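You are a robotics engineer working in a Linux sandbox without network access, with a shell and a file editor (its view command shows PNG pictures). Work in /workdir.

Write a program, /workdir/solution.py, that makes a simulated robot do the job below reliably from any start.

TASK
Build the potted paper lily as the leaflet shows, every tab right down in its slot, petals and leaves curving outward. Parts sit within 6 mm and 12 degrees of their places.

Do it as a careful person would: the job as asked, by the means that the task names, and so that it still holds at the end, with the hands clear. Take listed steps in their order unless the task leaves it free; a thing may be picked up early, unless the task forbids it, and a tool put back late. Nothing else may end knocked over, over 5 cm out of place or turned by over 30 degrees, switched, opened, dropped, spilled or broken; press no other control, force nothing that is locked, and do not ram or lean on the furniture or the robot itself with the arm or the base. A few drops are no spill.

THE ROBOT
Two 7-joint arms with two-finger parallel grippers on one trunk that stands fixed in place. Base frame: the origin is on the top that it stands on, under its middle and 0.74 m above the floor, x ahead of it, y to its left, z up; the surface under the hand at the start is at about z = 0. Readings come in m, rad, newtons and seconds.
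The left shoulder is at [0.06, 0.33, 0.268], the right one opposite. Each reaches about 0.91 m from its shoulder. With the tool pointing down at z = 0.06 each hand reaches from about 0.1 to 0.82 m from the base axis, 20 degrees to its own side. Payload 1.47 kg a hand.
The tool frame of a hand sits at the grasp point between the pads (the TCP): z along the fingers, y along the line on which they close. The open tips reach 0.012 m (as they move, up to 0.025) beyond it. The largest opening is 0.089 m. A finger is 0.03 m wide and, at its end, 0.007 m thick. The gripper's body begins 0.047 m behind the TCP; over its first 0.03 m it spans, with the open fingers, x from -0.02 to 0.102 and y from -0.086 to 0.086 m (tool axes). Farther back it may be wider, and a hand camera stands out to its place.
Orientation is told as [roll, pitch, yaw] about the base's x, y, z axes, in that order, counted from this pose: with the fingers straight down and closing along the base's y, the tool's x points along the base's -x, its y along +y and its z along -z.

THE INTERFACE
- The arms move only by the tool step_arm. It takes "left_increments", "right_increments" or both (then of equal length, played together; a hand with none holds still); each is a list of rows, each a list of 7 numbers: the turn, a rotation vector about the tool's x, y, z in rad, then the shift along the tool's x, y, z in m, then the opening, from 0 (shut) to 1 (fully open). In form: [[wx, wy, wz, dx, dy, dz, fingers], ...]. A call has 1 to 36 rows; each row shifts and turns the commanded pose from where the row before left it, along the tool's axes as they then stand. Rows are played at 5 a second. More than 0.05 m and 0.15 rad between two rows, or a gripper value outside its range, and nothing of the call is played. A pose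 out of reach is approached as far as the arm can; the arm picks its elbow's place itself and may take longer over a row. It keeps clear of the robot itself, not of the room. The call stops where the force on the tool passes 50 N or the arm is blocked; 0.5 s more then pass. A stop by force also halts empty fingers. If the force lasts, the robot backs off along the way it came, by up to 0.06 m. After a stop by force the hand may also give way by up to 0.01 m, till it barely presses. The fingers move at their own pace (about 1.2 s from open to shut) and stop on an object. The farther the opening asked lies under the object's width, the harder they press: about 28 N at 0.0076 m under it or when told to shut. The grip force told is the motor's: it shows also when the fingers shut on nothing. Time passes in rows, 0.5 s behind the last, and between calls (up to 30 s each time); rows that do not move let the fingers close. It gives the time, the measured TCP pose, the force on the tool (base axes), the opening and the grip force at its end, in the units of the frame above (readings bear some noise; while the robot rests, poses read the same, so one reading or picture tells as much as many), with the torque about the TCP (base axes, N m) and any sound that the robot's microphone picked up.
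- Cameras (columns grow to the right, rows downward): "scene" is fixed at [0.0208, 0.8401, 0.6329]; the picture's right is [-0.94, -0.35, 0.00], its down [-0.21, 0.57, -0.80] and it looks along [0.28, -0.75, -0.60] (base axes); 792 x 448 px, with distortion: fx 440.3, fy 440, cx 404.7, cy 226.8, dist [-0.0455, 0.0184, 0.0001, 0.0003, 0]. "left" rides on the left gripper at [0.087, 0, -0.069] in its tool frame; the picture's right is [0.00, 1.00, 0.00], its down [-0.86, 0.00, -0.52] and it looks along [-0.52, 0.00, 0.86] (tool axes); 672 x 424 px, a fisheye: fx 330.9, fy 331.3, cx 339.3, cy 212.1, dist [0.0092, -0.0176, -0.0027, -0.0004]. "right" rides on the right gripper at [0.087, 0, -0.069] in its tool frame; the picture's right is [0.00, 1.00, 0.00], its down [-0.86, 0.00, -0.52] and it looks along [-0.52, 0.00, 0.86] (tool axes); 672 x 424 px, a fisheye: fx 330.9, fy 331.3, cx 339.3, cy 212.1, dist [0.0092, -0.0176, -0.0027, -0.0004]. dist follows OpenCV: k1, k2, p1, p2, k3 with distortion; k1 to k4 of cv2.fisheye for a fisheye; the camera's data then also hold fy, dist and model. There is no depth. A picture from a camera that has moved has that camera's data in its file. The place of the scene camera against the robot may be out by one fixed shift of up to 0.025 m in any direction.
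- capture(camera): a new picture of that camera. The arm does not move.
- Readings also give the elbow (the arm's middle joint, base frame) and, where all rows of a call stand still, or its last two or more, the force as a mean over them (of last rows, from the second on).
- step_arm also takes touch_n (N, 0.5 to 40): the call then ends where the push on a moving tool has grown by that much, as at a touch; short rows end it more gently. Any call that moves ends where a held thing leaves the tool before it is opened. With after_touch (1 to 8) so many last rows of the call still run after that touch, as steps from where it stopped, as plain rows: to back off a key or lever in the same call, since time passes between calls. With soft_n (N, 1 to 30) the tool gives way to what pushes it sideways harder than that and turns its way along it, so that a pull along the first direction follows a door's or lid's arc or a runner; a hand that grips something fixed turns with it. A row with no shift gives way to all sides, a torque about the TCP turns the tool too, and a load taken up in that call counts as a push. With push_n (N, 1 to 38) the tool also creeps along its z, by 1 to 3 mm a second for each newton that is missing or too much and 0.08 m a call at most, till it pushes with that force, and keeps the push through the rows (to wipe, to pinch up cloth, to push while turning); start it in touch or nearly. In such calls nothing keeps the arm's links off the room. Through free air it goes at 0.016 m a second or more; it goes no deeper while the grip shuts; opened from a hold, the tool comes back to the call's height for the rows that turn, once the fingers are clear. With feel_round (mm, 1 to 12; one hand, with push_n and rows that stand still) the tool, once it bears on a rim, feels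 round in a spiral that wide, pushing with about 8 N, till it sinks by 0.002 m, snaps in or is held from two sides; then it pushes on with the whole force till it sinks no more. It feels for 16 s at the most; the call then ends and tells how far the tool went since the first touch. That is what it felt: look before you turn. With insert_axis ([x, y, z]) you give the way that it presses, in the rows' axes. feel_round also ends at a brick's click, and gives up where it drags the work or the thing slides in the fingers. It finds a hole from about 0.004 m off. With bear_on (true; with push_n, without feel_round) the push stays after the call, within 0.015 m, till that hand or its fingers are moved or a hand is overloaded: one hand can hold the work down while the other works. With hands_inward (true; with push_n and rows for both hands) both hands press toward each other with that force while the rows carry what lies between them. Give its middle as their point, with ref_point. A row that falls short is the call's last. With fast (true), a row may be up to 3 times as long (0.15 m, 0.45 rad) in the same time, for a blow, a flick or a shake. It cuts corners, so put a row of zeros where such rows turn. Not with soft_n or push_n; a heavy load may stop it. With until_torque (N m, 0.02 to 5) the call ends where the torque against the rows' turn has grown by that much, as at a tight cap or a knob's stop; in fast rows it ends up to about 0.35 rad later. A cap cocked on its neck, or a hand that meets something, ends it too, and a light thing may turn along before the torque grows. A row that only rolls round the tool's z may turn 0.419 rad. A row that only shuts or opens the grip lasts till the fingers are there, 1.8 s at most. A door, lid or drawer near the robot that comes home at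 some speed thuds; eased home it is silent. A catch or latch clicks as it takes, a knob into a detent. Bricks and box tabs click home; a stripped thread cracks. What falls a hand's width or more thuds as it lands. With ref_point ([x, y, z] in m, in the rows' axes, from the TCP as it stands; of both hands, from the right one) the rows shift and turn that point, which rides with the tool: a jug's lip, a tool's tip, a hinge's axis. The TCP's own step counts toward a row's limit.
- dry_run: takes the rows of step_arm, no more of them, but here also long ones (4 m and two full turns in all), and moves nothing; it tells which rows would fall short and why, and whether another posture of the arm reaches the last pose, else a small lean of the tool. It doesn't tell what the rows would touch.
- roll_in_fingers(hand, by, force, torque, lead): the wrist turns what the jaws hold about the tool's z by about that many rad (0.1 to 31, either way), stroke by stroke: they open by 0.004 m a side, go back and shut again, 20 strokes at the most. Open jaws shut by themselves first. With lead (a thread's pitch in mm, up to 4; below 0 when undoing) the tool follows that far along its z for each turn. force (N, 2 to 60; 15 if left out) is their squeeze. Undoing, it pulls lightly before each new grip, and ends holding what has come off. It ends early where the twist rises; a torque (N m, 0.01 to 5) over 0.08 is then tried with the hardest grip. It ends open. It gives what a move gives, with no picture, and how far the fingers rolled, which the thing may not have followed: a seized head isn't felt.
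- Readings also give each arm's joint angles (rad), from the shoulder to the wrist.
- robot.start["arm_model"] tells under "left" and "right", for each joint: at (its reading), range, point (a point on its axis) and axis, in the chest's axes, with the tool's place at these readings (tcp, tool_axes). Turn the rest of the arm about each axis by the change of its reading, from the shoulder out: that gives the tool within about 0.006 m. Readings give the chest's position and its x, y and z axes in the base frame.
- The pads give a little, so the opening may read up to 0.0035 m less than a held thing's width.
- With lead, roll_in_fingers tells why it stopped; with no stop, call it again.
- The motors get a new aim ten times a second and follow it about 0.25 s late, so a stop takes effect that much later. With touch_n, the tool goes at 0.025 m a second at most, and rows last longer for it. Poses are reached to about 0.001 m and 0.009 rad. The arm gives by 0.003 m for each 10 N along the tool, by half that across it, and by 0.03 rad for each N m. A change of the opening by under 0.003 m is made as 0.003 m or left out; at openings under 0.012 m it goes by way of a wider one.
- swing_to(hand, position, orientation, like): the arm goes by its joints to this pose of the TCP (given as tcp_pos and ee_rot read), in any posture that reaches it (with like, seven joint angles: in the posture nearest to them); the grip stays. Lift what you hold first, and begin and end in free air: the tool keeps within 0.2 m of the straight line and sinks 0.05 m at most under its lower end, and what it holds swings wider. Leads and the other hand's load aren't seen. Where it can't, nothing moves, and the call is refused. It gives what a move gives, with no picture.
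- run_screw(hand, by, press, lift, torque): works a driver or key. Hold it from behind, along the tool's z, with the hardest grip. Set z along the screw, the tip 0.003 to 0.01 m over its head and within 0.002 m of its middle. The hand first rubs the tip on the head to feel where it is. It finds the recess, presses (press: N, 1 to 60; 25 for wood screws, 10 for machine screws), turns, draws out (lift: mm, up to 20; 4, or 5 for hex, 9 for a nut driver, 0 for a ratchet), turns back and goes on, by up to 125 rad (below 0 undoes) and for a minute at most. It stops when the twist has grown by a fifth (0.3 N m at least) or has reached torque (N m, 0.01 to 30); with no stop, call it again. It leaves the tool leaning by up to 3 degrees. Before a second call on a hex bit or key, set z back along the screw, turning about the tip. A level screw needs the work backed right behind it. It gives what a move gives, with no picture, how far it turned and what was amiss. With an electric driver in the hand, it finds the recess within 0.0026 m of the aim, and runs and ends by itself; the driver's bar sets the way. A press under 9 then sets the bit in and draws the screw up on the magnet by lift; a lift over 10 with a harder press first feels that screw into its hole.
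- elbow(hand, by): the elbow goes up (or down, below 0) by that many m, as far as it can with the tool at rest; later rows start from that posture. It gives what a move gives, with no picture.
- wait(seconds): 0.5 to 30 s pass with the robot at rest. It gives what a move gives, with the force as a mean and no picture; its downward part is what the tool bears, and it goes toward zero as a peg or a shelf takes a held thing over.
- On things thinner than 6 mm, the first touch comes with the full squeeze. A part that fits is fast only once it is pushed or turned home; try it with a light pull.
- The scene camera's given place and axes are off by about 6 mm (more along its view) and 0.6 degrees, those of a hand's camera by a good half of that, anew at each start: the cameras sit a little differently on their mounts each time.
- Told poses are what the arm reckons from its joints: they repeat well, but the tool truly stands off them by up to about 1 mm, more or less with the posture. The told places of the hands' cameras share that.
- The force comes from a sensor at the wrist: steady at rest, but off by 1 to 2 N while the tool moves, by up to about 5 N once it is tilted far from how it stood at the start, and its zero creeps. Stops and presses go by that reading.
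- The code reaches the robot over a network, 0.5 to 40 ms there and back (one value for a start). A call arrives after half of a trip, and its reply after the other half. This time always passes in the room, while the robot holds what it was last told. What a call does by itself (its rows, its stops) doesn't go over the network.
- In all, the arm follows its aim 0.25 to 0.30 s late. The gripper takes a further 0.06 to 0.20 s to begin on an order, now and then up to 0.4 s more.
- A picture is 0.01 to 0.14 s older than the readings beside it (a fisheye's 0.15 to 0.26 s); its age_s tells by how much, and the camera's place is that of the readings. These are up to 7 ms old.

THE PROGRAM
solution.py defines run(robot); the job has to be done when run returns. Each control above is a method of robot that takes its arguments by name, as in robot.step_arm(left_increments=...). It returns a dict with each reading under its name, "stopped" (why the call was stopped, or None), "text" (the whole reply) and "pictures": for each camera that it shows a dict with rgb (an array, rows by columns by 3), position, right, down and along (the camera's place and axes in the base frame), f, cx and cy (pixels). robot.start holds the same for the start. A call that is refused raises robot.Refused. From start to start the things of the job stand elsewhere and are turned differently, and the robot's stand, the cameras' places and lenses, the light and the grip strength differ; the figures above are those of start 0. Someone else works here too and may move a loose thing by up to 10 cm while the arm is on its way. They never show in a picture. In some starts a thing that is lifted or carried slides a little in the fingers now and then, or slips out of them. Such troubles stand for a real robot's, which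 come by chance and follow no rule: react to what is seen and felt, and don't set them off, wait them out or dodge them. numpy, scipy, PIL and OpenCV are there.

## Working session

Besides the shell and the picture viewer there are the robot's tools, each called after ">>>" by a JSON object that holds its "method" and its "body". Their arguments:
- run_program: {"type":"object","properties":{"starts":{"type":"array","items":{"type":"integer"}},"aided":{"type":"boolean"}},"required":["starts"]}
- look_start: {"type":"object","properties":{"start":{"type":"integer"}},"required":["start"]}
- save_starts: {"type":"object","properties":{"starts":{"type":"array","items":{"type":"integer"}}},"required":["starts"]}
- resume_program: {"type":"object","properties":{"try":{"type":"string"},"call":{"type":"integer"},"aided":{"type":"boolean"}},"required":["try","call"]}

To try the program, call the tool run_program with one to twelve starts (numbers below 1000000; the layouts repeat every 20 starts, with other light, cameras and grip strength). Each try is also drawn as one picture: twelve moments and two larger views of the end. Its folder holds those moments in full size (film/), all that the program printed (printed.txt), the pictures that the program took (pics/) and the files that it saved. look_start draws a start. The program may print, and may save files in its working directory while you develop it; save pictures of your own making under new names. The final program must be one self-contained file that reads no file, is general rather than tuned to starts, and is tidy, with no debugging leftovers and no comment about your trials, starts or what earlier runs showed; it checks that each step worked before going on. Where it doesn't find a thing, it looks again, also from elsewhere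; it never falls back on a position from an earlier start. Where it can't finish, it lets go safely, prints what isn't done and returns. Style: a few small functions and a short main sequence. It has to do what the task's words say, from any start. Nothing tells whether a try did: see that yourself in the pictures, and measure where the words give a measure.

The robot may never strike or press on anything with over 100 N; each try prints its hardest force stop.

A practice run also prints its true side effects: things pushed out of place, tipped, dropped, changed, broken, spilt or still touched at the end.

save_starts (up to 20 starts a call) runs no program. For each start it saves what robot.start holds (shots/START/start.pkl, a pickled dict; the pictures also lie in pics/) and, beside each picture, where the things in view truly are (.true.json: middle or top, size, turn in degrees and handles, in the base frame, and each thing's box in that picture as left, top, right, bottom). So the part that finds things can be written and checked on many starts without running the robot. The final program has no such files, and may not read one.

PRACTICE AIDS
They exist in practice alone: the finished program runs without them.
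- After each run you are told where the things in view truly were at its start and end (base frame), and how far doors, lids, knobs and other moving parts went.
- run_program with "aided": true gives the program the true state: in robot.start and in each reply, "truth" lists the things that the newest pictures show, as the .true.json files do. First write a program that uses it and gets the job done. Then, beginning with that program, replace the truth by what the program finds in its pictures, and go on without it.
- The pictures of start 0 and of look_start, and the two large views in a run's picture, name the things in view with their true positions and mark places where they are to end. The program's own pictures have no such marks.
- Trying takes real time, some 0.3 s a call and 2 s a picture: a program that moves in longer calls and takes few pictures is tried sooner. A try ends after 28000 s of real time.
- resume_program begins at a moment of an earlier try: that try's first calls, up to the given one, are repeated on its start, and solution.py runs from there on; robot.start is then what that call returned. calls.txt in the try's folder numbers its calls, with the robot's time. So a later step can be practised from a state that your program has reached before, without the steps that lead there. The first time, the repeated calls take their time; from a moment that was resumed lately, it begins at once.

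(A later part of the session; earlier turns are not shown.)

```bash
cd /workdir && wc -l src/*.py dev/*.py && cat src/00_head.py src/10_shapes.py
```

```text
    85 src/00_head.py
   151 src/10_shapes.py
   248 src/20_vision.py
   109 src/30_arm.py
   266 src/40_motion.py
   188 src/50_survey.py
   274 src/60_task.py
    69 dev/base.py
    31 dev/cal1.py
    44 dev/cal2.py
    24 dev/cam.py
    25 dev/col.py
     9 dev/crop.py
    69 dev/debug.py
    25 dev/e1.py
    28 dev/e2.py
    16 dev/e3.py
    29 dev/e4.py
    29 dev/e5.py
     7 dev/e6.py
    64 dev/fake.py
    38 dev/fit2.py
    14 dev/fitpetal.py
    29 dev/fitspray.py
    41 dev/lib.py
    12 dev/mont.py
    27 dev/ov.py
    10 dev/rec.py
    80 dev/shape.py
     5 dev/sub.py
    34 dev/t.py
    10 dev/t2.py
    12 dev/t3.py
    26 dev/t4.py
    11 dev/t5.py
    18 dev/t6.py
    15 dev/t7.py
    19 dev/t8.py
  2191 total
"""Builds the potted paper lily of the leaflet: leaf spray, stamen bunch, then twice three petals.

Parts are found by fitting their outlines in the hand cameras' pictures. Poses are 4 x 4 matrices
in the base frame. A part's own frame has its origin at the shoulder above its tab, z up the stem
and x toward the side to which it curves.
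"""
import contextlib
import functools
import itertools
from dataclasses import dataclass

import cv2
import numpy as np
from scipy.interpolate import CubicSpline
from scipy.optimize import least_squares, linear_sum_assignment
from scipy.sparse.csgraph import dijkstra
from scipy.spatial import cKDTree
from scipy.spatial.distance import cdist
from scipy.spatial.transform import Rotation

MM = 0.001
HANDS = ("left", "right")
OTHER = {"left": "right", "right": "left"}
inv = np.linalg.inv
rng = np.random.default_rng(0)


class Setback(Exception):
    """A step did not work, and may be tried anew."""


class Refusal(Setback):
    """The robot refused a call, and nothing moved."""


# ---------------------------------------------------------------- poses

def pose(place=(0, 0, 0), axes=np.eye(3)):
    result = np.eye(4)
    result[:3, :3], result[:3, 3] = axes, place
    return result


def shift(x=0.0, y=0.0, z=0.0):
    return pose((x, y, z))


def turn(axis, degrees):
    return pose(axes=Rotation.from_euler(axis, degrees, degrees=True).as_matrix())


def twist(six):
    """The pose, or poses, given by a shift and a rotation vector."""
    six = np.asarray(six, float)
    result = np.tile(np.eye(4), six.shape[:-1] + (1, 1))
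    result[..., :3, :3], result[..., :3, 3] = Rotation.from_rotvec(six[..., 3:]).as_matrix(), six[..., :3]
    return result


def untwist(frame):
    return np.r_[frame[:3, 3], Rotation.from_matrix(frame[:3, :3]).as_rotvec()]


def apply(frame, points):
    return np.asarray(points) @ frame[:3, :3].T + frame[:3, 3]


def unit(vector):
    return np.asarray(vector) / np.linalg.norm(vector, axis=-1, keepdims=True)


def gap(a, b):
    """The distance and the angle in degrees between two poses."""
    six = untwist(inv(a) @ b)
    return np.linalg.norm(six[:3]), np.degrees(np.linalg.norm(six[3:]))


def heading(frame):
    return np.degrees(np.arctan2(frame[1, 0], frame[0, 0]))


DOWN = turn("y", 180)
CAMERA = shift(0.087, 0, -0.069) @ turn("y", -31.1) @ turn("z", 90)


# ---------------------------------------------------------------- the kit

ORANGE, GREEN, PALE, WOOD, MAT = range(5)


def loft(rings, colour):
    """A closed mesh (vertices, faces, the vertices' colours) over rings of points."""
    rings = np.array(rings, float)
    size = rings.shape[1]
    ends = rings[[0, -1]].mean(1, keepdims=True).repeat(size, 1)
    vertices = np.concatenate([ends[:1], rings, ends[1:]]).reshape(-1, 3)
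    a = np.arange(len(vertices) - size)
    b = a - a % size + (a + 1) % size
    return vertices, np.vstack([np.c_[a, b, b + size], np.c_[a, b + size, a + size]]), np.full(len(vertices), colour)


def block(thickness, width, bottom, top):
    corners = np.array([(1, 1), (-1, 1), (-1, -1), (1, -1)]) * (thickness / 2, width / 2)
    return loft([np.c_[corners, np.full(4, z)] * MM for z in np.linspace(bottom, top, 4)], GREEN)


def rod(heights, radii, colour, frame=np.eye(4), sides=12):
    around = np.arange(sides) * 2 * np.pi / sides
    return loft([apply(frame, np.c_[r * np.cos(around), r * np.sin(around), np.full(sides, z)] * MM)
                 for z, r in zip(heights, radii)], colour)


def blade(length, slopes, widths, cup, colour, frame):
    """A paper blade that arches toward +x; its slopes and half widths are given at even steps."""
    along = np.linspace(0, 1, 28)
    slope, half = (CubicSpline(np.linspace(0, 1, len(v)), v)(along)[:, None] for v in (np.radians(slopes), widths))
    steps = (slope[1:] + slope[:-1]) / 2
    x, z = (np.vstack([[0], np.cumsum(f(steps), 0)]) * length / len(steps) for f in (np.sin, np.cos))
    across = np.array([-1, -0.5, 0, 0.5, 1, 1, 0.5, 0, -0.5, -1])
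    rise = cup * half * across ** 2 + np.repeat([0.2, -0.2], 5)
    rings = np.stack([x - rise * np.cos(slope), half * across, z + rise * np.sin(slope)], -1)
    return loft(apply(frame, rings * MM), colour)


class Shape:
    """A mesh, and points spread evenly over it."""

    def __init__(self, meshes):
        offsets = np.cumsum([0] + [len(mesh[0]) for mesh in meshes])
        self.vertices = np.vstack([mesh[0] for mesh in meshes])
        self.faces = np.vstack([mesh[1] + offset for mesh, offset in zip(meshes, offsets)])
        self.colours = np.concatenate([mesh[2] for mesh in meshes])
        a, b, c = self.vertices[self.faces].swapaxes(0, 1)
        normals = np.cross(b - a, c - a)
        areas = np.cumsum(np.linalg.norm(normals, axis=1))
        picked = np.searchsorted(areas, (np.arange(160) + 0.5) / 160 * areas[-1])
        self.dots, self.normals = ((a + b + c) / 3)[picked], unit(normals[picked])
        self.dot_colours = self.colours[self.faces[picked, 0]]
        self.middle = self.dots.mean(0)
        cloud = np.vstack([self.vertices, (a + b + c) / 3])
        self.cloud = cloud[np.unique(np.round(cloud / (2.5 * MM)), axis=0, return_index=True)[1]]


@dataclass(eq=False)
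class Grip:
    """A way to hold a part: the tool's pose in the part's frame, and the jaws' openings before and in the hold."""
    frame: np.ndarray
    wide: float
    held: float
    asked: float
    cost: float


def grip(point, axes, depth, wide, held, asked, cost):
    """A grip at a point of the part, with the finger tips reaching so deep beyond it."""
    return Grip(shift(*np.multiply(point, MM)) @ axes @ shift(z=depth * MM - finger_tip(held * MM)),
                wide * MM, held * MM, asked * MM, cost)


def stem_grips(height):
    """Grips on the faces of a flat stem, from its end or from either side, with the camera on the tab's side."""
    slants = [(side * angle, -side * 90) for side in (1, -1) for angle in (0, 25, 50, 70, 90, 105)]
    return [grip((0, 0, height - 0.04 * abs(slant)), turn("z", tip) @ turn("x", slant) @ turn("z", roll), depth,
                 wide, 5, 0, abs(tip) / 30 + abs(depth - 4) / 4 + (18 - wide) / 20)
            for slant, roll in slants for tip in (0, -12, 12) for depth in (4, 1) for wide in (18, 13)]


@dataclass(eq=False)
class Kind:
    """A kind of part. Final grips allow setting it in its seat; passing grips serve only to move it.

    Held at hover, a pose in the frame of its seat, it lets the hand's camera see the hole.
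    """
    name: str
    shape: Shape
    colour: int
    turns: list
    hover: np.ndarray
    final: list
    passing: list


def finger_tip(width):
    """How far the finger tips reach beyond the TCP at this opening."""
    return np.sqrt(0.055 ** 2 - (width / 2 - 0.009) ** 2) - 0.030


def leaf(length, slopes, side):
    return blade(length, slopes, (4.7, 7.2, 8.45, 8.3, 7, 3.95, 0.6), 0.29, GREEN,
                 shift(0.6 * MM, 0, 15 * MM) @ turn("z", side))


def filament(angle):
    frame = turn("z", angle) @ shift(3.3 * MM, 0, 38.4 * MM) @ turn("y", 14.7)
    return [rod((0, 28.2), (1.2, 1), PALE, frame, 5), rod((28.2, 40.8), (2.35, 2.35), ORANGE, frame, 6)]


def stamen_grips(heights, leans, rolls, wide, held):
    """Grips across the stamen from all round; rolled by 180 degrees, the camera is on the anthers' side."""
    return [grip((0, 0, height), turn("z", side) @ turn("y", 90 + lean) @ turn("z", roll), depth, wide, held, 0,
                 abs(height - 28) / 20 + abs(depth - 6) / 4 + abs(lean - 15) / 40)
            for height, lean, roll, side, depth in itertools.product(heights, leans, rolls, range(0, 360, 15), (6, 4))]


TAB = 14 * MM
PETAL = Kind("petal", Shape([block(3.6, 9.8, -13.8, 0), block(5, 12, 0, 7.8),
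                             blade(109.2, (3.8, 31.1, 56.7, 85.8, 153.2),
                                   (6.4, 8.3, 11.6, 14.5, 17.1, 17.3, 15.1, 9.1, 0.5), 0.24, ORANGE,
                                   shift(0.8 * MM, 0, 7.8 * MM))]), ORANGE, [0],
             shift(0.035, 0, 0.025) @ turn("y", 6),
             [grip((38, 0, 61), turn("y", 180 + lean), 12, 47, 35, 30, abs(lean) / 20) for lean in (0, 10)],
             stem_grips(2))
SPRAY = Kind("leaf spray", Shape([block(3.6, 9.8, -14, 0), block(5, 13.3, 0, 16),
                                  leaf(94, (38.9, 58.6, 81.6, 109.1, 117.2), 0),
                                  *(leaf(81.4, (36, 55.9, 81.5, 111.7, 122.4), side) for side in (30.2, -30.2))]),
             GREEN, [0], shift(0.015, 0, 0.035) @ turn("y", 6),
             [grip((54, 0, 25), DOWN, 9, 85, 70, 63, 0)], stem_grips(3))
STAMEN = Kind("stamen bunch", Shape([rod((-14.5, -13.8, -12, 0, 0, 7, 19, 34, 47.5, 49.5, 78),
                                         (0.6, 2.1, 2.95, 2.95, 6, 6.75, 6.85, 6.4, 6.4, 2, 1.5), PALE),
                                     *(mesh for angle in range(0, 360, 60) for mesh in filament(angle))]),
              PALE, range(0, 360, 15), shift(z=0.032), stamen_grips((28, 34), (15, 25, 35), [180], 24, 13),
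              stamen_grips((0, 16, 36), (-30, 0, 30), (0, 180), 21, 13) + stamen_grips([72], [0], (0, 180), 44, 28))


@dataclass(eq=False)
class Seat:
    """A part's place, in the frame of the pot: z up from the table, x toward the slot in the soil."""
    name: str
    kind: Kind
    frame: np.ndarray


HEAD_HEIGHT = 0.121
SEATS = [Seat("leaf spray", SPRAY, shift(0.0375, 0, 0.065)), Seat("stamen bunch", STAMEN, shift(z=HEAD_HEIGHT)),
         *(Seat(f"petal at {angle} degrees", PETAL, turn("z", angle) @ shift(0.0185, 0, HEAD_HEIGHT))
           for angle in (0, 120, 240, 60, 180, 300))]
```

```bash
cd /workdir && cat src/30_arm.py src/40_motion.py
```

```text
# ---------------------------------------------------------------- the robot's body

def beads(a, b, count, radius):
    return np.c_[np.linspace(a, b, count), np.full(count, radius)]


@functools.cache
def hand_spheres(width):
    """Spheres (x, y, z, radius) that cover a gripper and its camera, in the tool frame."""
    y, z = width / 2, finger_tip(width)
    finger = [beads((-0.0115, y + 0.0035, z - back), (0.0115, y + 0.0035, z - back), 5, 0.0036)
              for back in (0.0035, 0.009, 0.015)]
    finger += [beads((-0.015, y + side, z), (0.015, y + side, z), 3, 0) for side in (0, 0.007)]
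    finger += [beads((-0.010, y + 0.006, z - back), (0.010, y + 0.006, z - back), 3, 0.006)
               for back in (0.023, 0.033)]
    finger += [beads((x, y + 0.011, z - 0.046), (x, y + 0.030, z - 0.063), 3, 0.009) for x in (-0.008, 0.008)]
    finger += [beads((0, y + 0.032, z - 0.065), (0, 0.04, -0.091), 4, 0.013)]
    finger = np.vstack(finger)
    body = [beads((0, -0.034, -0.068), (0, 0.034, -0.068), 5, 0.023),
            beads((0, -0.022, -0.092), (0, 0.022, -0.092), 3, 0.032),
            beads((0, 0, -0.12), (0, 0, -0.18), 3, 0.046),
            beads((-0.032, 0, -0.09), (-0.035, 0, -0.115), 2, 0.023),
            beads((0.04, 0, -0.115), (0.075, 0, -0.093), 3, 0.013),
            beads((0.092, 0, -0.078), (0.092, 0, -0.078), 1, 0.022)]
    return np.vstack([finger, finger * [1, -1, 1, 1]] + body)


def carried(frames, spheres):
    """The points or spheres as each of these frames carries them."""
    centres = spheres[:, :3] @ frames[..., :3, :3].swapaxes(-1, -2) + frames[..., None, :3, 3]
    return np.concatenate([centres, np.broadcast_to(spheres, centres.shape[:-1] + spheres.shape[1:])[..., 3:]], -1)


def sphere_gap(many, others):
    """For each set of spheres, its least distance to the others."""
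    flat = many.reshape(-1, 4)
    gaps = (cdist(flat[:, :3], others[:, :3]) - others[:, 3]).min(1) - flat[:, 3]
    return gaps.reshape(many.shape[:-1]).min(-1)


POLE = np.vstack([beads((0, 0, 0.02), (0, 0, 0.07), 2, 0.05), beads((0.03, 0, 0.1), (-0.1, 0, 0.1), 5, 0.04),
                  beads((-0.03, 0, 0.12), (-0.17, 0, 0.75), 16, 0.045), [(-0.15, 0, 0.85, 0.09)]])


class Chain:
    """The kinematics of one arm; postures come in arrays of shape (n, 7)."""

    def __init__(self, start, hand):
        model = start["arm_model"][hand]
        chest = pose(start["chest position"], np.array(start["chest axes"]).T)
        self.zero = np.array(model["at"])
        self.low, self.high = np.array(model["range"]).T
        self.low[5] = 0.05  # The wrist is never flipped over.
        self.points = apply(chest, model["point"])
        self.axes = unit(np.array(model["axis"]) @ chest[:3, :3].T)
        tool_axes = Rotation.from_matrix(np.array(model["tool_axes"]).T).as_matrix()
        self.tool = chest @ pose(model["tcp"], tool_axes)
        p, a = self.points, self.axes
        self.column = beads(p[0] * [1, 1, 0.08], p[0] * [1, 1, 0.75], 6, 0.066)
        bend = p[4] - a[4] * ((p[4] - p[3]) @ a[4] - 0.04)
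        upper = [beads(p[1] - 0.05 * a[1], p[1] + 0.05 * a[1], 3, 0.066), beads(p[1], p[2], 6, 0.068)[1:]]
        fore = [beads(p[3] - 0.05 * a[3], p[3] + 0.05 * a[3], 3, 0.06), beads(bend, p[4], 6, 0.064)[:-1]]
        wrist = [beads(p[5] - 0.045 * a[5], p[5] + 0.045 * a[5], 3, 0.054),
                 beads(*apply(self.tool, [(0, 0, -0.21), (0, 0, -0.26)]), 2, 0.05)]
        self.links = {1: np.vstack(upper), 3: np.vstack(fore), 5: np.vstack(wrist)}

    def motions(self, q):
        """How each link has moved from where the model tells it."""
        spins = Rotation.from_rotvec(((q - self.zero)[..., None] * self.axes).reshape(-1, 3)).as_matrix()
        steps = np.tile(np.eye(4), (len(q), 7, 1, 1))
        steps[..., :3, :3] = spins.reshape(-1, 7, 3, 3)
        steps[..., :3, 3] = self.points - np.einsum("njab,jb->nja", steps[..., :3, :3], self.points)
        for joint in range(1, 7):
            steps[:, joint] = steps[:, joint - 1] @ steps[:, joint]
        return steps

    def tool_pose(self, q):
        return self.motions(np.atleast_2d(q))[:, 6] @ self.tool

    def spheres(self, q):
        motions = self.motions(q)
        return np.concatenate([carried(motions[:, joint], spheres) for joint, spheres in self.links.items()], 1)

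    def strain(self, q):
        """How awkward postures are (an elbow far from upright, joints near their ends), and the slope of that."""
        over = q - np.clip(q, self.low + 2 * SPARE, self.high - 2 * SPARE)
        weights, bent = np.array([0.15, 0.15, 0.5, 0, 0.05, 0, 0]), np.maximum(q[..., 3] - 2.5, 0)
        return (weights * q ** 2 + 12 * over ** 2).sum(-1) + 5 * bent ** 2, weights * q + 12 * over

    def solve(self, targets, q, relax=0.25, rounds=45):
        """Postures, sought from q on, that put the tool at the targets, and which of them do."""
        q = np.array(q, float)
        for count in range(rounds):
            motions = self.motions(q)
            tool = motions[:, 6] @ self.tool
            miss = np.c_[targets[:, :3, 3] - tool[:, :3, 3],
                         0.3 * Rotation.from_matrix(targets[:, :3, :3] @ tool[:, :3, :3].swapaxes(1, 2)).as_rotvec()]
            axes = np.einsum("njab,jb->nja", motions[..., :3, :3], self.axes)
            points = np.einsum("njab,jb->nja", motions[..., :3, :3], self.points) + motions[..., :3, 3]
            slopes = np.concatenate([np.cross(axes, tool[:, None, :3, 3] - points), 0.3 * axes], 2)
            ease = -np.clip(relax * self.strain(q)[1], -0.2, 0.2) * (count < rounds - 6)
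            wanted = miss - np.einsum("nji,nj->ni", slopes, ease)
            damping = (0.05 * (miss ** 2).sum(1) + 1e-5)[:, None, None] * np.eye(6)
            step = ease + (slopes @ np.linalg.solve(slopes.swapaxes(1, 2) @ slopes + damping, wanted[..., None]))[..., 0]
            q += step / np.maximum(1, np.abs(step).max(1, keepdims=True) / 0.6)
            q = (q + np.pi) % (2 * np.pi) - np.pi
        return q, np.linalg.norm(miss, axis=1) < 0.3 * MM


# ---------------------------------------------------------------- moving among things

def box(centre, half):
    return shift(*centre), np.array(half)


BOARD = [box((0.045, 0, 0), (0.15, 0.37, 0.009)),
         *(box((-0.055, y, 0), (0.015, 0.095, 0.024)) for y in (0.23, -0.23)),
         *(box((0.095, y, 0), (0.02, 0.02, 0.024)) for y in (0.17, -0.15))]
OUT_OF_BOUNDS = [(shift(0.222, -0.02) @ turn("y", 24) @ shift(0.15, 0, 0.145), np.array([0.15, 0.3, 0.15])),
                 box((0.92, 0, 0), (0.5, 2, 2)), box((0, -1.22, 0), (2, 0.5, 2))]
POT = Shape([rod((9, 56, 56, 71), (42, 53, 56, 56), ORANGE, sides=24), rod((71, 95, 104, 121), (8, 8, 26, 26), GREEN)])


@dataclass(eq=False)
class Part:
    kind: Kind
    frame: np.ndarray
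    seat: Seat = None

    @property
    def middle(self):
        return apply(self.frame, self.kind.shape.middle)


class Room:
    """What is known of the table: the board, the pot, the parts, and the space to stay out of.

    While the parts are not known, all that is lower than the floor is taken to be in the way.
    """

    def __init__(self):
        self.board = self.pot = None
        self.parts = []
        self.floor = 0.1

    def distance(self, points, ignore=None):
        """How far points are from everything but one part."""
        flat = points.reshape(-1, 3)
        if self.board is None:
            x, y, z = np.moveaxis(points, -1, 0)
            return np.min([z - 0.16, np.maximum(z - 0.27, 0.52 - x), 0.68 - x, 0.55 + y], 0)
        beyond = [np.abs(apply(inv(self.board @ frame), flat)) - half for frame, half in BOARD + OUT_OF_BOUNDS]
        radial = np.linalg.norm(flat[:, :2] - self.pot[:2, 3], axis=1)
        beyond += [np.c_[radial - radius, np.abs(flat[:, 2] - z) - half]
                   for radius, z, half in ((0.056, 0, 0.071), (0.009, 0.09, 0.02), (0.026, 0.108, 0.013))]
        gaps = [np.linalg.norm(np.maximum(b, 0), axis=1) + np.minimum(b.max(1), 0) for b in beyond] + [flat[:, 2] - self.floor]
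        clouds = [apply(part.frame, part.kind.shape.cloud) for part in self.parts if part is not ignore]
        if clouds:
            gaps.append(cKDTree(np.vstack(clouds)).query(flat, distance_upper_bound=0.09)[0])
        return np.min(gaps, 0).reshape(points.shape[:-1])

    def clearance(self, spheres, ignore=None):
        return (self.distance(spheres[..., :3], ignore) - spheres[..., 3]).min(-1)


REACH = np.array([0.5, 0.5, 0.35, 0.4, 0.25, 0.3, 0.12])
SPARE = np.array([0.3, 0.2, 0.3, 0.1, 0.3, 0.2, 0.3])


@dataclass
class Plan:
    """The posture from which an arm follows one of the lines offered to it."""
    cost: float
    index: int
    posture: np.ndarray
    line: np.ndarray


class Arm:
    """One arm with its gripper, its camera and the part that it holds."""

    def __init__(self, robot, readings, room, hand):
        self.robot, self.readings, self.room, self.hand = robot, readings, room, hand
        self.chain = Chain(robot.start, hand)
        self.side = 1 if hand == "left" else -1
        self.aim, self.opening, self.rest = self.tool, self.width, self.posture
        self.mount = np.eye(4)
        self.other = self.load = self.hold = self.grip = None

    def read(self, name):
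        return np.array(self.readings[f"{self.hand}_{name}"])

    @property
    def width(self):
        return float(self.read("width"))

    @property
    def posture(self):
        return self.read("joint angles")

    @property
    def tool(self):
        return pose(self.read("tcp_pos"), Rotation.from_euler("xyz", self.read("ee_rot")).as_matrix()) @ DOWN

    def call(self, control, **arguments):
        try:
            reply = getattr(self.robot, control)(**arguments)
        except self.robot.Refused as refusal:
            raise Refusal(f"{control} was refused: {refusal}") from refusal
        self.readings.update(reply)
        if self.load:
            self.load.frame = self.tool @ self.hold
        if reply.get("stopped"):
            self.aim = self.tool
            raise Setback(f"the {self.hand} arm {reply['stopped']}")
        return reply

    def hand_shape(self, width=None, kind=None, hold=None):
        """Spheres over the hand and over a part in it, in the tool frame; by default as they are now."""
        if width is None:
            width = max(self.opening, self.width)
            kind, hold = self.load and self.load.kind, self.hold
        cloud = apply(hold, kind.shape.cloud[::5]) if kind else np.zeros((0, 3))
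        return np.vstack([hand_spheres(width), np.c_[cloud, np.full(len(cloud), MM)]])

    def body(self, posture, hand=None):
        posture = posture[None]
        hand = carried(self.chain.tool_pose(posture), self.hand_shape() if hand is None else hand)
        return np.vstack([self.chain.column, self.chain.spheres(posture)[0], hand[0]])

    def clearance(self, postures, hand, beside, ignore=None):
        """The least gap in each posture to the room, to the arm's own links, and to the spheres beside it."""
        links, hand = self.chain.spheres(postures), carried(self.chain.tool_pose(postures), hand)
        outer = np.concatenate([links[:, 8:], hand], 1)
        folds = [np.linalg.norm(a[:, :, None, :3] - b[:, None, :, :3], axis=-1) - a[:, :, None, 3] - b[:, None, :, 3]
                 for a, b in ((outer[:, 8:], links[:, :8]), (hand[:, -1:], links[:, 8:16]))]
        return np.min([self.room.clearance(outer, ignore), self.room.clearance(links[:, :8]),
                       sphere_gap(outer, np.vstack([POLE, beside, self.chain.column])),
                       sphere_gap(links[:, :8], np.vstack([POLE, beside])), *(fold.min((1, 2)) for fold in folds)], 0)

    def seeds(self, targets, count):
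        """Postures from which to seek each target: the present one and others at random."""
        way = targets[:, :2, 3] - 0.2 * targets[:, :2, 2] - self.chain.points[0, :2]
        seeds = rng.normal((0, -0.2, 0, 1.8, 0, 1.1, 0), (0.3, 0.3, 0.4, 0.4, 1.2, 0.4, 1.7), (len(targets), count, 7))
        seeds[..., 0] -= np.arctan2(way[:, 1], way[:, 0])[:, None]
        seeds[:, 0] = self.posture
        return seeds.reshape(-1, 7)

    def plan(self, lines, hand=None, costs=0.0, ignore=None, beside=None, margin=MM):
        """The best way to follow one of these lines of tool poses, or None. Hands may differ from line to line."""
        lines = np.array(lines).reshape(len(lines), -1, 4, 4)
        hand = self.hand_shape() if hand is None else np.array(hand)
        hands = np.broadcast_to(hand, (len(lines), *hand.shape[-2:]))
        beside = self.other.body(self.other.rest, hand_spheres(0.06)) if beside is None else beside
        spheres = np.array([carried(*pair) for pair in zip(lines, hands)])
        gaps = self.room.clearance(spheres, ignore)
        costs = costs + 0.003 / np.maximum(gaps.min(1), 1e-4)
        fit = np.flatnonzero((gaps.min(1) > margin) & (gaps[:, 0] > 5 * MM))
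        fit = fit[np.argsort(costs[fit])]
        for batch in np.array_split(fit, range(40, len(fit), 40))[:6] if len(fit) else []:
            count = max(8, 60 // len(batch))
            chosen = np.repeat(batch, count)
            q, good = self.chain.solve(lines[chosen, 0], self.seeds(lines[batch, 0], count))
            track = [q]
            for step in range(1, lines.shape[1]):
                q, reached = self.chain.solve(lines[chosen, step], q, 0, 6)
                good &= reached & (np.abs(q - track[-1]).max(1) < 0.5)
                track.append(q)
            track = np.stack(track, 1)
            good &= (np.minimum(track - self.chain.low, self.chain.high - track) > SPARE).all((1, 2))
            total = costs[chosen] + self.chain.strain(track)[0].max(1) + 0.03 * ((track[:, 0] - self.posture) ** 2).sum(1)
            for k in np.flatnonzero(good)[np.argsort(total[good])]:
                if self.clearance(track[k], hands[chosen[k]], beside, ignore).min() > margin:
                    return Plan(total[k], chosen[k], track[k, 0], lines[chosen[k]])
        return None

    def route(self, goal, detour):
        """Postures by way of which the arm gets to the goal in straight moves of its joints."""
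        hand, beside = self.hand_shape(), self.other.body(self.other.posture)
        ends = np.array([self.posture, goal])
        at_ends = self.clearance(ends, hand, beside, self.load)

        def free(postures):
            wanted = (at_ends - 0.3 * np.abs(at_ends) - MM + 0.04 * cdist(postures, ends)).min(1)
            return self.clearance(postures, hand, beside, self.load) > np.minimum(wanted, 0.025)

        def open_between(a, b):
            postures = np.linspace(a, b, int(np.linalg.norm((a - b) * REACH) / 0.012) + 3)
            return all(free(postures[first::4]).all() for first in (2, 0, 1, 3) if first < len(postures))

        if not detour and open_between(*ends):
            return [goal]
        raised = [self.chain.solve(shift(z=z) @ self.chain.tool_pose(ends), ends, 0, 12)[0] for z in (0.05, 0.12, 0.22)]
        raised = np.vstack(raised)
        mixes = rng.dirichlet(np.full(7, 0.4), 240) @ np.vstack([raised, self.rest])
        others = np.vstack([raised, self.rest, mixes + rng.normal(0, 0.3, mixes.shape) * rng.uniform(0, 2, (240, 1))])
        others = np.clip(others, self.chain.low + 0.2, self.chain.high - 0.2)
        nodes = np.vstack([ends, others[free(others)]])
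        lengths, tried = cdist(nodes * REACH, nodes * REACH) ** 1.3 + 0.1, set()
        lengths *= rng.uniform(1, 1 + detour, lengths.shape)
        lengths[0, 1] = lengths[1, 0] = np.inf
        for _ in range(250):
            before = dijkstra(lengths, indices=1, return_predecessors=True)[1]
            path = [0]
            while path[-1] != 1 and before[path[-1]] >= 0:
                path.append(before[path[-1]])
            if path[-1] != 1:
                break
            for a, b in itertools.pairwise(path):
                if (a, b) not in tried and not open_between(nodes[a], nodes[b]):
                    lengths[a, b] = lengths[b, a] = np.inf
                    break
                tried.add((a, b))
            else:
                return nodes[path[1:]]
        raise Setback(f"the {self.hand} arm finds no free way")

    def swing(self, goal, target=None):
        """Goes to a posture through free air, in hops so short that the robot takes the way that was checked."""
        for detour in range(4):
            with contextlib.suppress(Refusal):
                for via in self.route(goal, detour):
                    count = int(np.abs((via - self.posture) * (1, 1, 1, 1, 0.7, 0.7, 0.35)).max() / 0.9) + 1
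                    for posture in np.linspace(self.posture, via, count + 1)[1:]:
                        self.hop(posture, target if np.allclose(posture, goal) else None)
                return
        raise Setback(f"the {self.hand} arm is refused every way")

    def hop(self, posture, target):
        target = self.chain.tool_pose(posture)[0] if target is None else target
        angles = Rotation.from_matrix((target @ inv(DOWN))[:3, :3]).as_euler("xyz")
        self.call("swing_to", hand=self.hand, position=target[:3, 3].tolist(), orientation=angles.tolist(),
                  like=posture.tolist())
        self.aim = target

    def go(self, plan):
        if plan is None:
            raise Setback(f"the {self.hand} arm cannot get there")
        self.swing(plan.posture, plan.line[0])

    def slide(self, target, pace=0.012, still=0, **guard):
        """Moves the tool in a straight line, by this much a row."""
        shifted, turned = target[:3, 3] - self.aim[:3, 3], untwist(inv(self.aim) @ target)[3:]
        count = int(np.clip(max(np.linalg.norm(shifted) / pace, np.linalg.norm(turned) / 0.08) + 1, 1, 32))
        axes = (self.aim @ twist(np.outer(np.arange(count) / count, np.r_[0, 0, 0, turned])))[:, :3, :3]
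        rows = [[*turned / count, *shifted @ a / count] for a in axes] + [[0] * 6] * still
        self.aim = target
        self.play(rows, **guard)

    def play(self, rows, **guard):
        rows = [[*map(float, row), float(min(1, self.opening / 0.089))] for row in rows]
        self.call("step_arm", **{f"{self.hand}_increments": rows}, **guard)

    def jaws(self, width):
        self.opening = width
        self.play([[0] * 6])

    def park(self):
        if np.abs(self.posture - self.rest).max() > 0.1:
            self.swing(self.rest)

    def snap(self):
        """A picture, with the robot's own body marked as hiding what lies behind it."""
        self.call("wait", seconds=0.5)
        view = View(self.call("capture", camera=self.hand)["pictures"][self.hand], self.mount)
        own = carried(self.tool, hand_spheres(self.width))[:-7]
        view.hide_spheres(np.vstack([own, self.chain.column, POLE[:10],
                                     self.other.body(self.other.posture, hand_spheres(self.other.width))]))
        return view


def sight(target, azimuth, elevation, distance, roll=0):
    """The tool pose from which the hand's camera looks at a point, the fingers above it if it is not rolled."""
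    eye = shift(*target) @ turn("z", azimuth) @ turn("y", -elevation) @ shift(distance)
    return eye @ turn("y", -90) @ turn("z", roll - 90) @ inv(CAMERA)
```

```bash
cd /workdir && cat src/60_task.py
```

```text
# ---------------------------------------------------------------- taking parts

BACK = shift(z=-0.035)


def plan_grip(arm, part, grips, beside=None, whim=0.0):
    """The best way for an arm to close in on a part with one of these grips and to lift it, or None."""
    tools = part.frame @ np.array([grip.frame for grip in grips])
    lines = np.stack([tools @ shift(z=-0.055), tools @ shift(z=-0.025), tools, shift(z=0.025) @ tools], 1)
    costs = np.array([grip.cost for grip in grips]) + rng.uniform(0, whim, len(grips))
    return arm.plan(lines, [hand_spheres(grip.wide) for grip in grips], costs, part, beside)


def holds(arm):
    return arm.load is not None and arm.width > arm.opening + 0.8 * MM


def close_in(arm, part, grips, beside=None, whim=0.0):
    """Brings the open hand before a part, and plans the grip anew for as long as its picture differs much."""
    for _ in range(3):
        plan = plan_grip(arm, part, grips, beside, whim)
        if plan is None:
            raise Setback(f"the {arm.hand} hand cannot get at the {part.kind.name}")
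        arm.jaws(grips[plan.index].wide)
        arm.go(plan)
        refit(arm.room, part, [arm.snap()])
        near = [grip for grip in grips if np.less(gap(part.frame @ grip.frame, plan.line[2]), (0.015, 16)).all()]
        plan = near and plan_grip(arm, part, near, beside)
        if plan and np.abs(plan.posture - arm.posture).max() < 0.5:
            return near[plan.index]
    raise Setback(f"the {part.kind.name} is not seen clearly enough")


def grasp(arm, part, grips, beside=None, whim=0.0):
    grip = close_in(arm, part, grips, beside, whim)
    tool, arm.opening = part.frame @ grip.frame, grip.wide
    arm.slide(tool @ shift(z=-0.045))
    arm.slide(tool @ shift(z=-0.03))
    try:
        arm.slide(tool, 2.5 * MM, touch_n=5)
    except Setback:
        if gap(arm.tool, tool)[0] > 3 * MM:
            raise
        arm.slide(arm.aim @ shift(z=-1.5 * MM))
    arm.jaws(grip.asked)
    if not max(grip.asked + 0.8 * MM, grip.held - 6 * MM) < arm.width < grip.held + 4 * MM:
        arm.jaws(grip.wide)
        raise Setback(f"the {arm.hand} hand missed the {part.kind.name}")
    arm.load, arm.hold, arm.grip, part.seat = part, inv(arm.tool) @ part.frame, grip, None


def pick(arm, part, grips, whim):
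    grasp(take_turn(arm), part, grips, whim=whim)
    arm.slide(shift(z=0.018) @ arm.aim, 2 * MM)
    arm.slide(shift(z=0.012) @ arm.aim)
    if not holds(arm):
        raise Setback(f"the {part.kind.name} slipped from the {arm.hand} hand")


def release(arm):
    """Opens the hand and draws it back."""
    arm.load = None
    arm.jaws(arm.grip.wide)
    arm.slide(arm.aim @ BACK, 6 * MM)


def plan_meeting(giver, taker):
    """Where in the air one hand should hold its part so that the other can take it with a final grip."""
    part, room = giver.load, giver.room
    axes = twist(np.c_[np.zeros((1500, 3)), Rotation.random(1500, random_state=rng).as_rotvec()])
    frames = twist(np.c_[rng.uniform((0.15, -0.3, 0.12), (0.45, 0.3, 0.3), (1500, 3)), np.zeros((1500, 3))]) @ axes
    grips = part.kind.final[:1] if len(part.kind.turns) == 1 else rng.choice(part.kind.final, 1500)
    tools = {giver: frames @ inv(giver.hold), taker: frames @ np.array([grip.frame for grip in grips])}
    costs = sum(1 - tool[:, :3, 2] @ unit([0.25, -0.7 * arm.side, -0.7]) for arm, tool in tools.items())
    costs += 3 * frames[:, 2, 3] + 10 * np.maximum(0, 0.17 - np.linalg.norm(frames[:, :2, 3] - room.pot[:2, 3], axis=1))
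    found = []
    for k in np.argsort(costs)[:60]:
        offer = giver.plan([[tools[giver][k], tools[giver][k] @ BACK]], ignore=part, margin=0.02)
        if offer:
            beside = giver.body(offer.posture, hand_spheres(giver.grip.wide))
            taking = plan_grip(taker, Part(part.kind, frames[k]), part.kind.final, beside)
            found += [(costs[k] + offer.cost + taking.cost, offer)] if taking else []
        if len(found) == 4:
            break
    return min(found, key=lambda pair: pair[0])[1] if found else None


def hand_over(giver, taker):
    part = giver.load
    giver.go(plan_meeting(giver, taker))
    if not holds(giver):
        raise Setback(f"the {part.kind.name} slipped from the {giver.hand} hand")
    grasp(taker, part, part.kind.final, giver.body(giver.posture, hand_spheres(giver.grip.wide)))
    release(giver)
    if not holds(taker):
        raise Setback(f"the {part.kind.name} slipped from the {taker.hand} hand")
    giver.park()


def lay_down(arm):
    """Lays the held part on a free spot, if it can be on one that both arms reach."""
    part, room, hand = arm.load, arm.room, arm.hand_shape()
    count = 600
    spins = np.c_[np.zeros((count, 3)), rng.normal(0, 0.45, (count, 2)), np.zeros(count)]
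    yaws = np.c_[np.zeros((count, 5)), rng.uniform(-np.pi, np.pi, count)]
    frames = twist(yaws) @ twist(spins) @ DOWN @ arm.hold
    spots = np.c_[rng.uniform((0.13, -0.4), (0.45, 0.4), (count, 2)), np.full(count, 0.05)]
    frames[:, :3, 3] = spots - frames[:, :3, :3] @ part.kind.shape.middle
    tools = frames @ inv(arm.hold)
    spheres = carried(tools, hand)
    tools[:, 2, 3] += 0.013 - (spheres[..., 2] - spheres[..., 3]).min(1)
    heights = carried(tools @ arm.hold, part.kind.shape.middle[None])[:, 0, 2]
    footprints = carried(frames, part.kind.shape.dots[::4]) * (1, 1, 0) + (0, 0, 0.06)
    crowding = np.maximum(0, 0.05 - room.distance(footprints, part).min(1)) + np.abs(spots[:, 1]) / 10
    lines = np.stack([tools @ shift(z=-0.05), tools @ shift(z=-0.025), tools], 1)
    plan = arm.plan(lines, hand, 60 * heights + 100 * crowding, part)
    arm.go(plan)
    with contextlib.suppress(Setback):
        arm.slide(plan.line[-1], 3 * MM, touch_n=4)
    release(arm)


# ---------------------------------------------------------------- setting parts

def plan_seat(arm, seat, hold, width):
    """The best way for an arm to bring a part that it holds like this into a seat, or None."""
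    stages = [stage @ inv(hold) for stage in (seat.kind.hover, shift(z=0.025), shift(z=TAB), np.eye(4))]
    stages.insert(3, stages[3] @ BACK)
    lines = [arm.room.pot @ seat.frame @ turn("z", angle) @ stages for angle in seat.kind.turns]
    return arm.plan(lines, hand_spheres(width), ignore=arm.load)


def take_aim(arm, seat):
    """Hovers by the seat and gives the tool's pose at which the part would sit in it, both seen in one picture."""
    part, room = arm.load, arm.room
    for _ in range(3):
        plan = plan_seat(arm, seat, arm.hold, arm.grip.wide)
        if plan is None:
            raise Setback(f"the {arm.hand} hand cannot set the {seat.name} as it holds it")
        place = plan.line[-1] @ arm.hold
        if gap(arm.tool, plan.line[0])[0] < 0.06 and np.abs(plan.posture - arm.posture).max() < 0.4:
            arm.slide(plan.line[0])
        else:
            arm.go(plan)
        view, before = arm.snap(), arm.hold
        refit(room, part, [view])
        arm.hold = inv(arm.tool) @ part.frame
        if np.less(gap(before, arm.hold), (6 * MM, 6)).all():
            break
    hole = spot_hole(view, place, seat.kind is STAMEN, 3 * MM)
    if hole is not None:
        place[:3, 3] = hole
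    return place @ inv(arm.hold)


def lower(arm, seated):
    """Lowers the part in small steps; tells if it went right down before it met resistance."""
    arm.slide(shift(z=TAB + 3 * MM) @ seated, 4 * MM, still=3)
    zero, aside = arm.read("mean force"), np.zeros(2)
    for height in np.r_[np.arange(15.5, 10, -0.8), np.arange(9, 3, -1.5), np.arange(2.5, -5, -1)] * MM:
        arm.slide(shift(*aside, height) @ seated, still=3)
        force = arm.read("mean force") - zero
        log("   lower", round(height * 1000, 1), (arm.tool[:3, 3] - seated[:3, 3]) * 1000, force)
        if force[2] > (1 if height > 0.01 and arm.load.kind is not STAMEN else 2.5):
            break
        aside += np.clip(0.15 * force[:2] * (np.abs(force[:2]) > 0.5), -0.4, 0.4) * MM
    return height < 3 * MM


def insert(arm, seat):
    part = arm.load
    rings = [(0, 1), (0.6, 6), (1.2, 10), (1.8, 14)]
    offsets = [turn("z", 360 * k / count) @ shift(radius * MM) for radius, count in rings for k in range(count)]
    for attempt, offset in enumerate(offsets):
        if attempt % 4 == 0:
            seated = take_aim(arm, seat)
            arm.slide(shift(z=0.025) @ seated)
        if lower(arm, shift(*offset[:3, 3]) @ seated):
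            break
        arm.slide(shift(z=TAB + 3 * MM) @ shift(*offset[:3, 3]) @ seated, 3 * MM)
        if attempt % 4 == 3:
            arm.slide(shift(z=0.025) @ seated)
    else:
        raise Setback(f"the {seat.name} does not go in")
    release(arm)
    views, around = [arm.snap()], heading(arm.room.pot @ seat.frame)
    with contextlib.suppress(Setback):
        views.append(look(arm, [part.frame[:3, 3] + (0, 0, 0.03)], np.add(around, (-90, -60, 60, 90)), (40, 50), 0.19))
    refit(arm.room, part, views)
    check_seat(arm.room, part, seat)


def check_seat(room, part, seat):
    """Marks a part as seated, if its pose says that it is."""
    local = inv(room.pot @ seat.frame) @ part.frame
    log("   seat", seat.name, untwist(local)[:3] * 1000, np.degrees(untwist(local)[3:]))
    part.seat = None
    if np.linalg.norm(local[:3, 3]) > 3.5 * MM or min(gap(turn("z", a), local)[1] for a in seat.kind.turns) > 11:
        raise Setback(f"the {seat.name} does not sit right")
    part.seat = seat


# ---------------------------------------------------------------- the job

def cost_of(plan):
    return 1000 if plan is None else plan.cost


def fetchings(arms, part):
    """For each arm, the cheapest way to get the part into its hand: its cost, the arm that picks, and the grips."""
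    final, passing = ({arm: cost_of(plan_grip(arm, part, grips)) for arm in arms}
                      for grips in (part.kind.final, part.kind.passing))
    return {arm: min([(final[arm], arm, part.kind.final), (passing[arm.other] + 5, arm.other, part.kind.passing),
                      (passing[arm] + 20, arm, part.kind.passing), (final[arm.other] + 20, arm.other, part.kind.final)],
                     key=lambda way: way[0]) for arm in arms}


def choose(arms, room, seat):
    """The part and the arm for a seat, chosen so that the later seats can be served too, and how to fetch the part."""
    parts = [part for part in room.parts if part.kind is seat.kind and not part.seat]
    if not parts:
        raise Setback(f"no {seat.kind.name} is to be seen")
    seats = [later for later in SEATS[SEATS.index(seat):] if later.kind is seat.kind][:len(parts)]
    grip, ways = seat.kind.final[0], [fetchings(arms, part) for part in parts]
    setting = np.array([[cost_of(plan_seat(arm, later, inv(grip.frame), grip.wide)) for arm in arms] for later in seats])
    costs = setting[:, None] + np.array([[way[arm][0] for arm in arms] for way in ways])
    log("costs", seat.name, setting.T.round(1), np.array([[way[arm][0] for arm in arms] for way in ways]).T.round(1))
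    index = linear_sum_assignment(costs.min(2))[1][0]
    arm = arms[costs[0, index].argmin()]
    return parts[index], arm, *ways[index][arm][1:]


def free_hands(arms):
    """Lays down what the hands hold and takes them out of the way."""
    for arm in sorted(arms, key=holds):
        with contextlib.suppress(Setback):
            if holds(arm):
                lay_down(arm)
            arm.load = None
            arm.park()


def fill(arms, room, seat):
    for attempt in range(6):
        try:
            part, setter, picker, grips = choose(arms, room, seat)
            log("chosen", part.middle, setter.hand, picker.hand, grips is part.kind.final)
            pick(picker, part, grips, 0.5 * attempt)
            if picker is not setter and grips is part.kind.passing:
                hand_over(picker, setter)
            elif picker is not setter or grips is part.kind.passing:
                raise Setback(f"the {part.kind.name} has to be laid elsewhere")
            insert(setter, seat)
            return
        except Setback as setback:
            print(f"{seat.name}: {setback}")
            free_hands(arms)
            survey(arms, room)
    raise Setback("too many tries")


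def run(robot):
    room, readings = Room(), dict(robot.start)
    arms = left, right = [Arm(robot, readings, room, hand) for hand in HANDS]
    left.other, right.other = right, left
    try:
        survey(arms, room, get_bearings(arms, room))
        for seat in SEATS:
            fill(arms, room, seat)
    except Setback as setback:
        print(f"Giving up: {setback}")
    free_hands(arms)
    missing = [seat.name for seat in SEATS if all(part.seat is not seat for part in room.parts)]
    print(f"Not done: {', '.join(missing)}" if missing else "The lily is built.")
```

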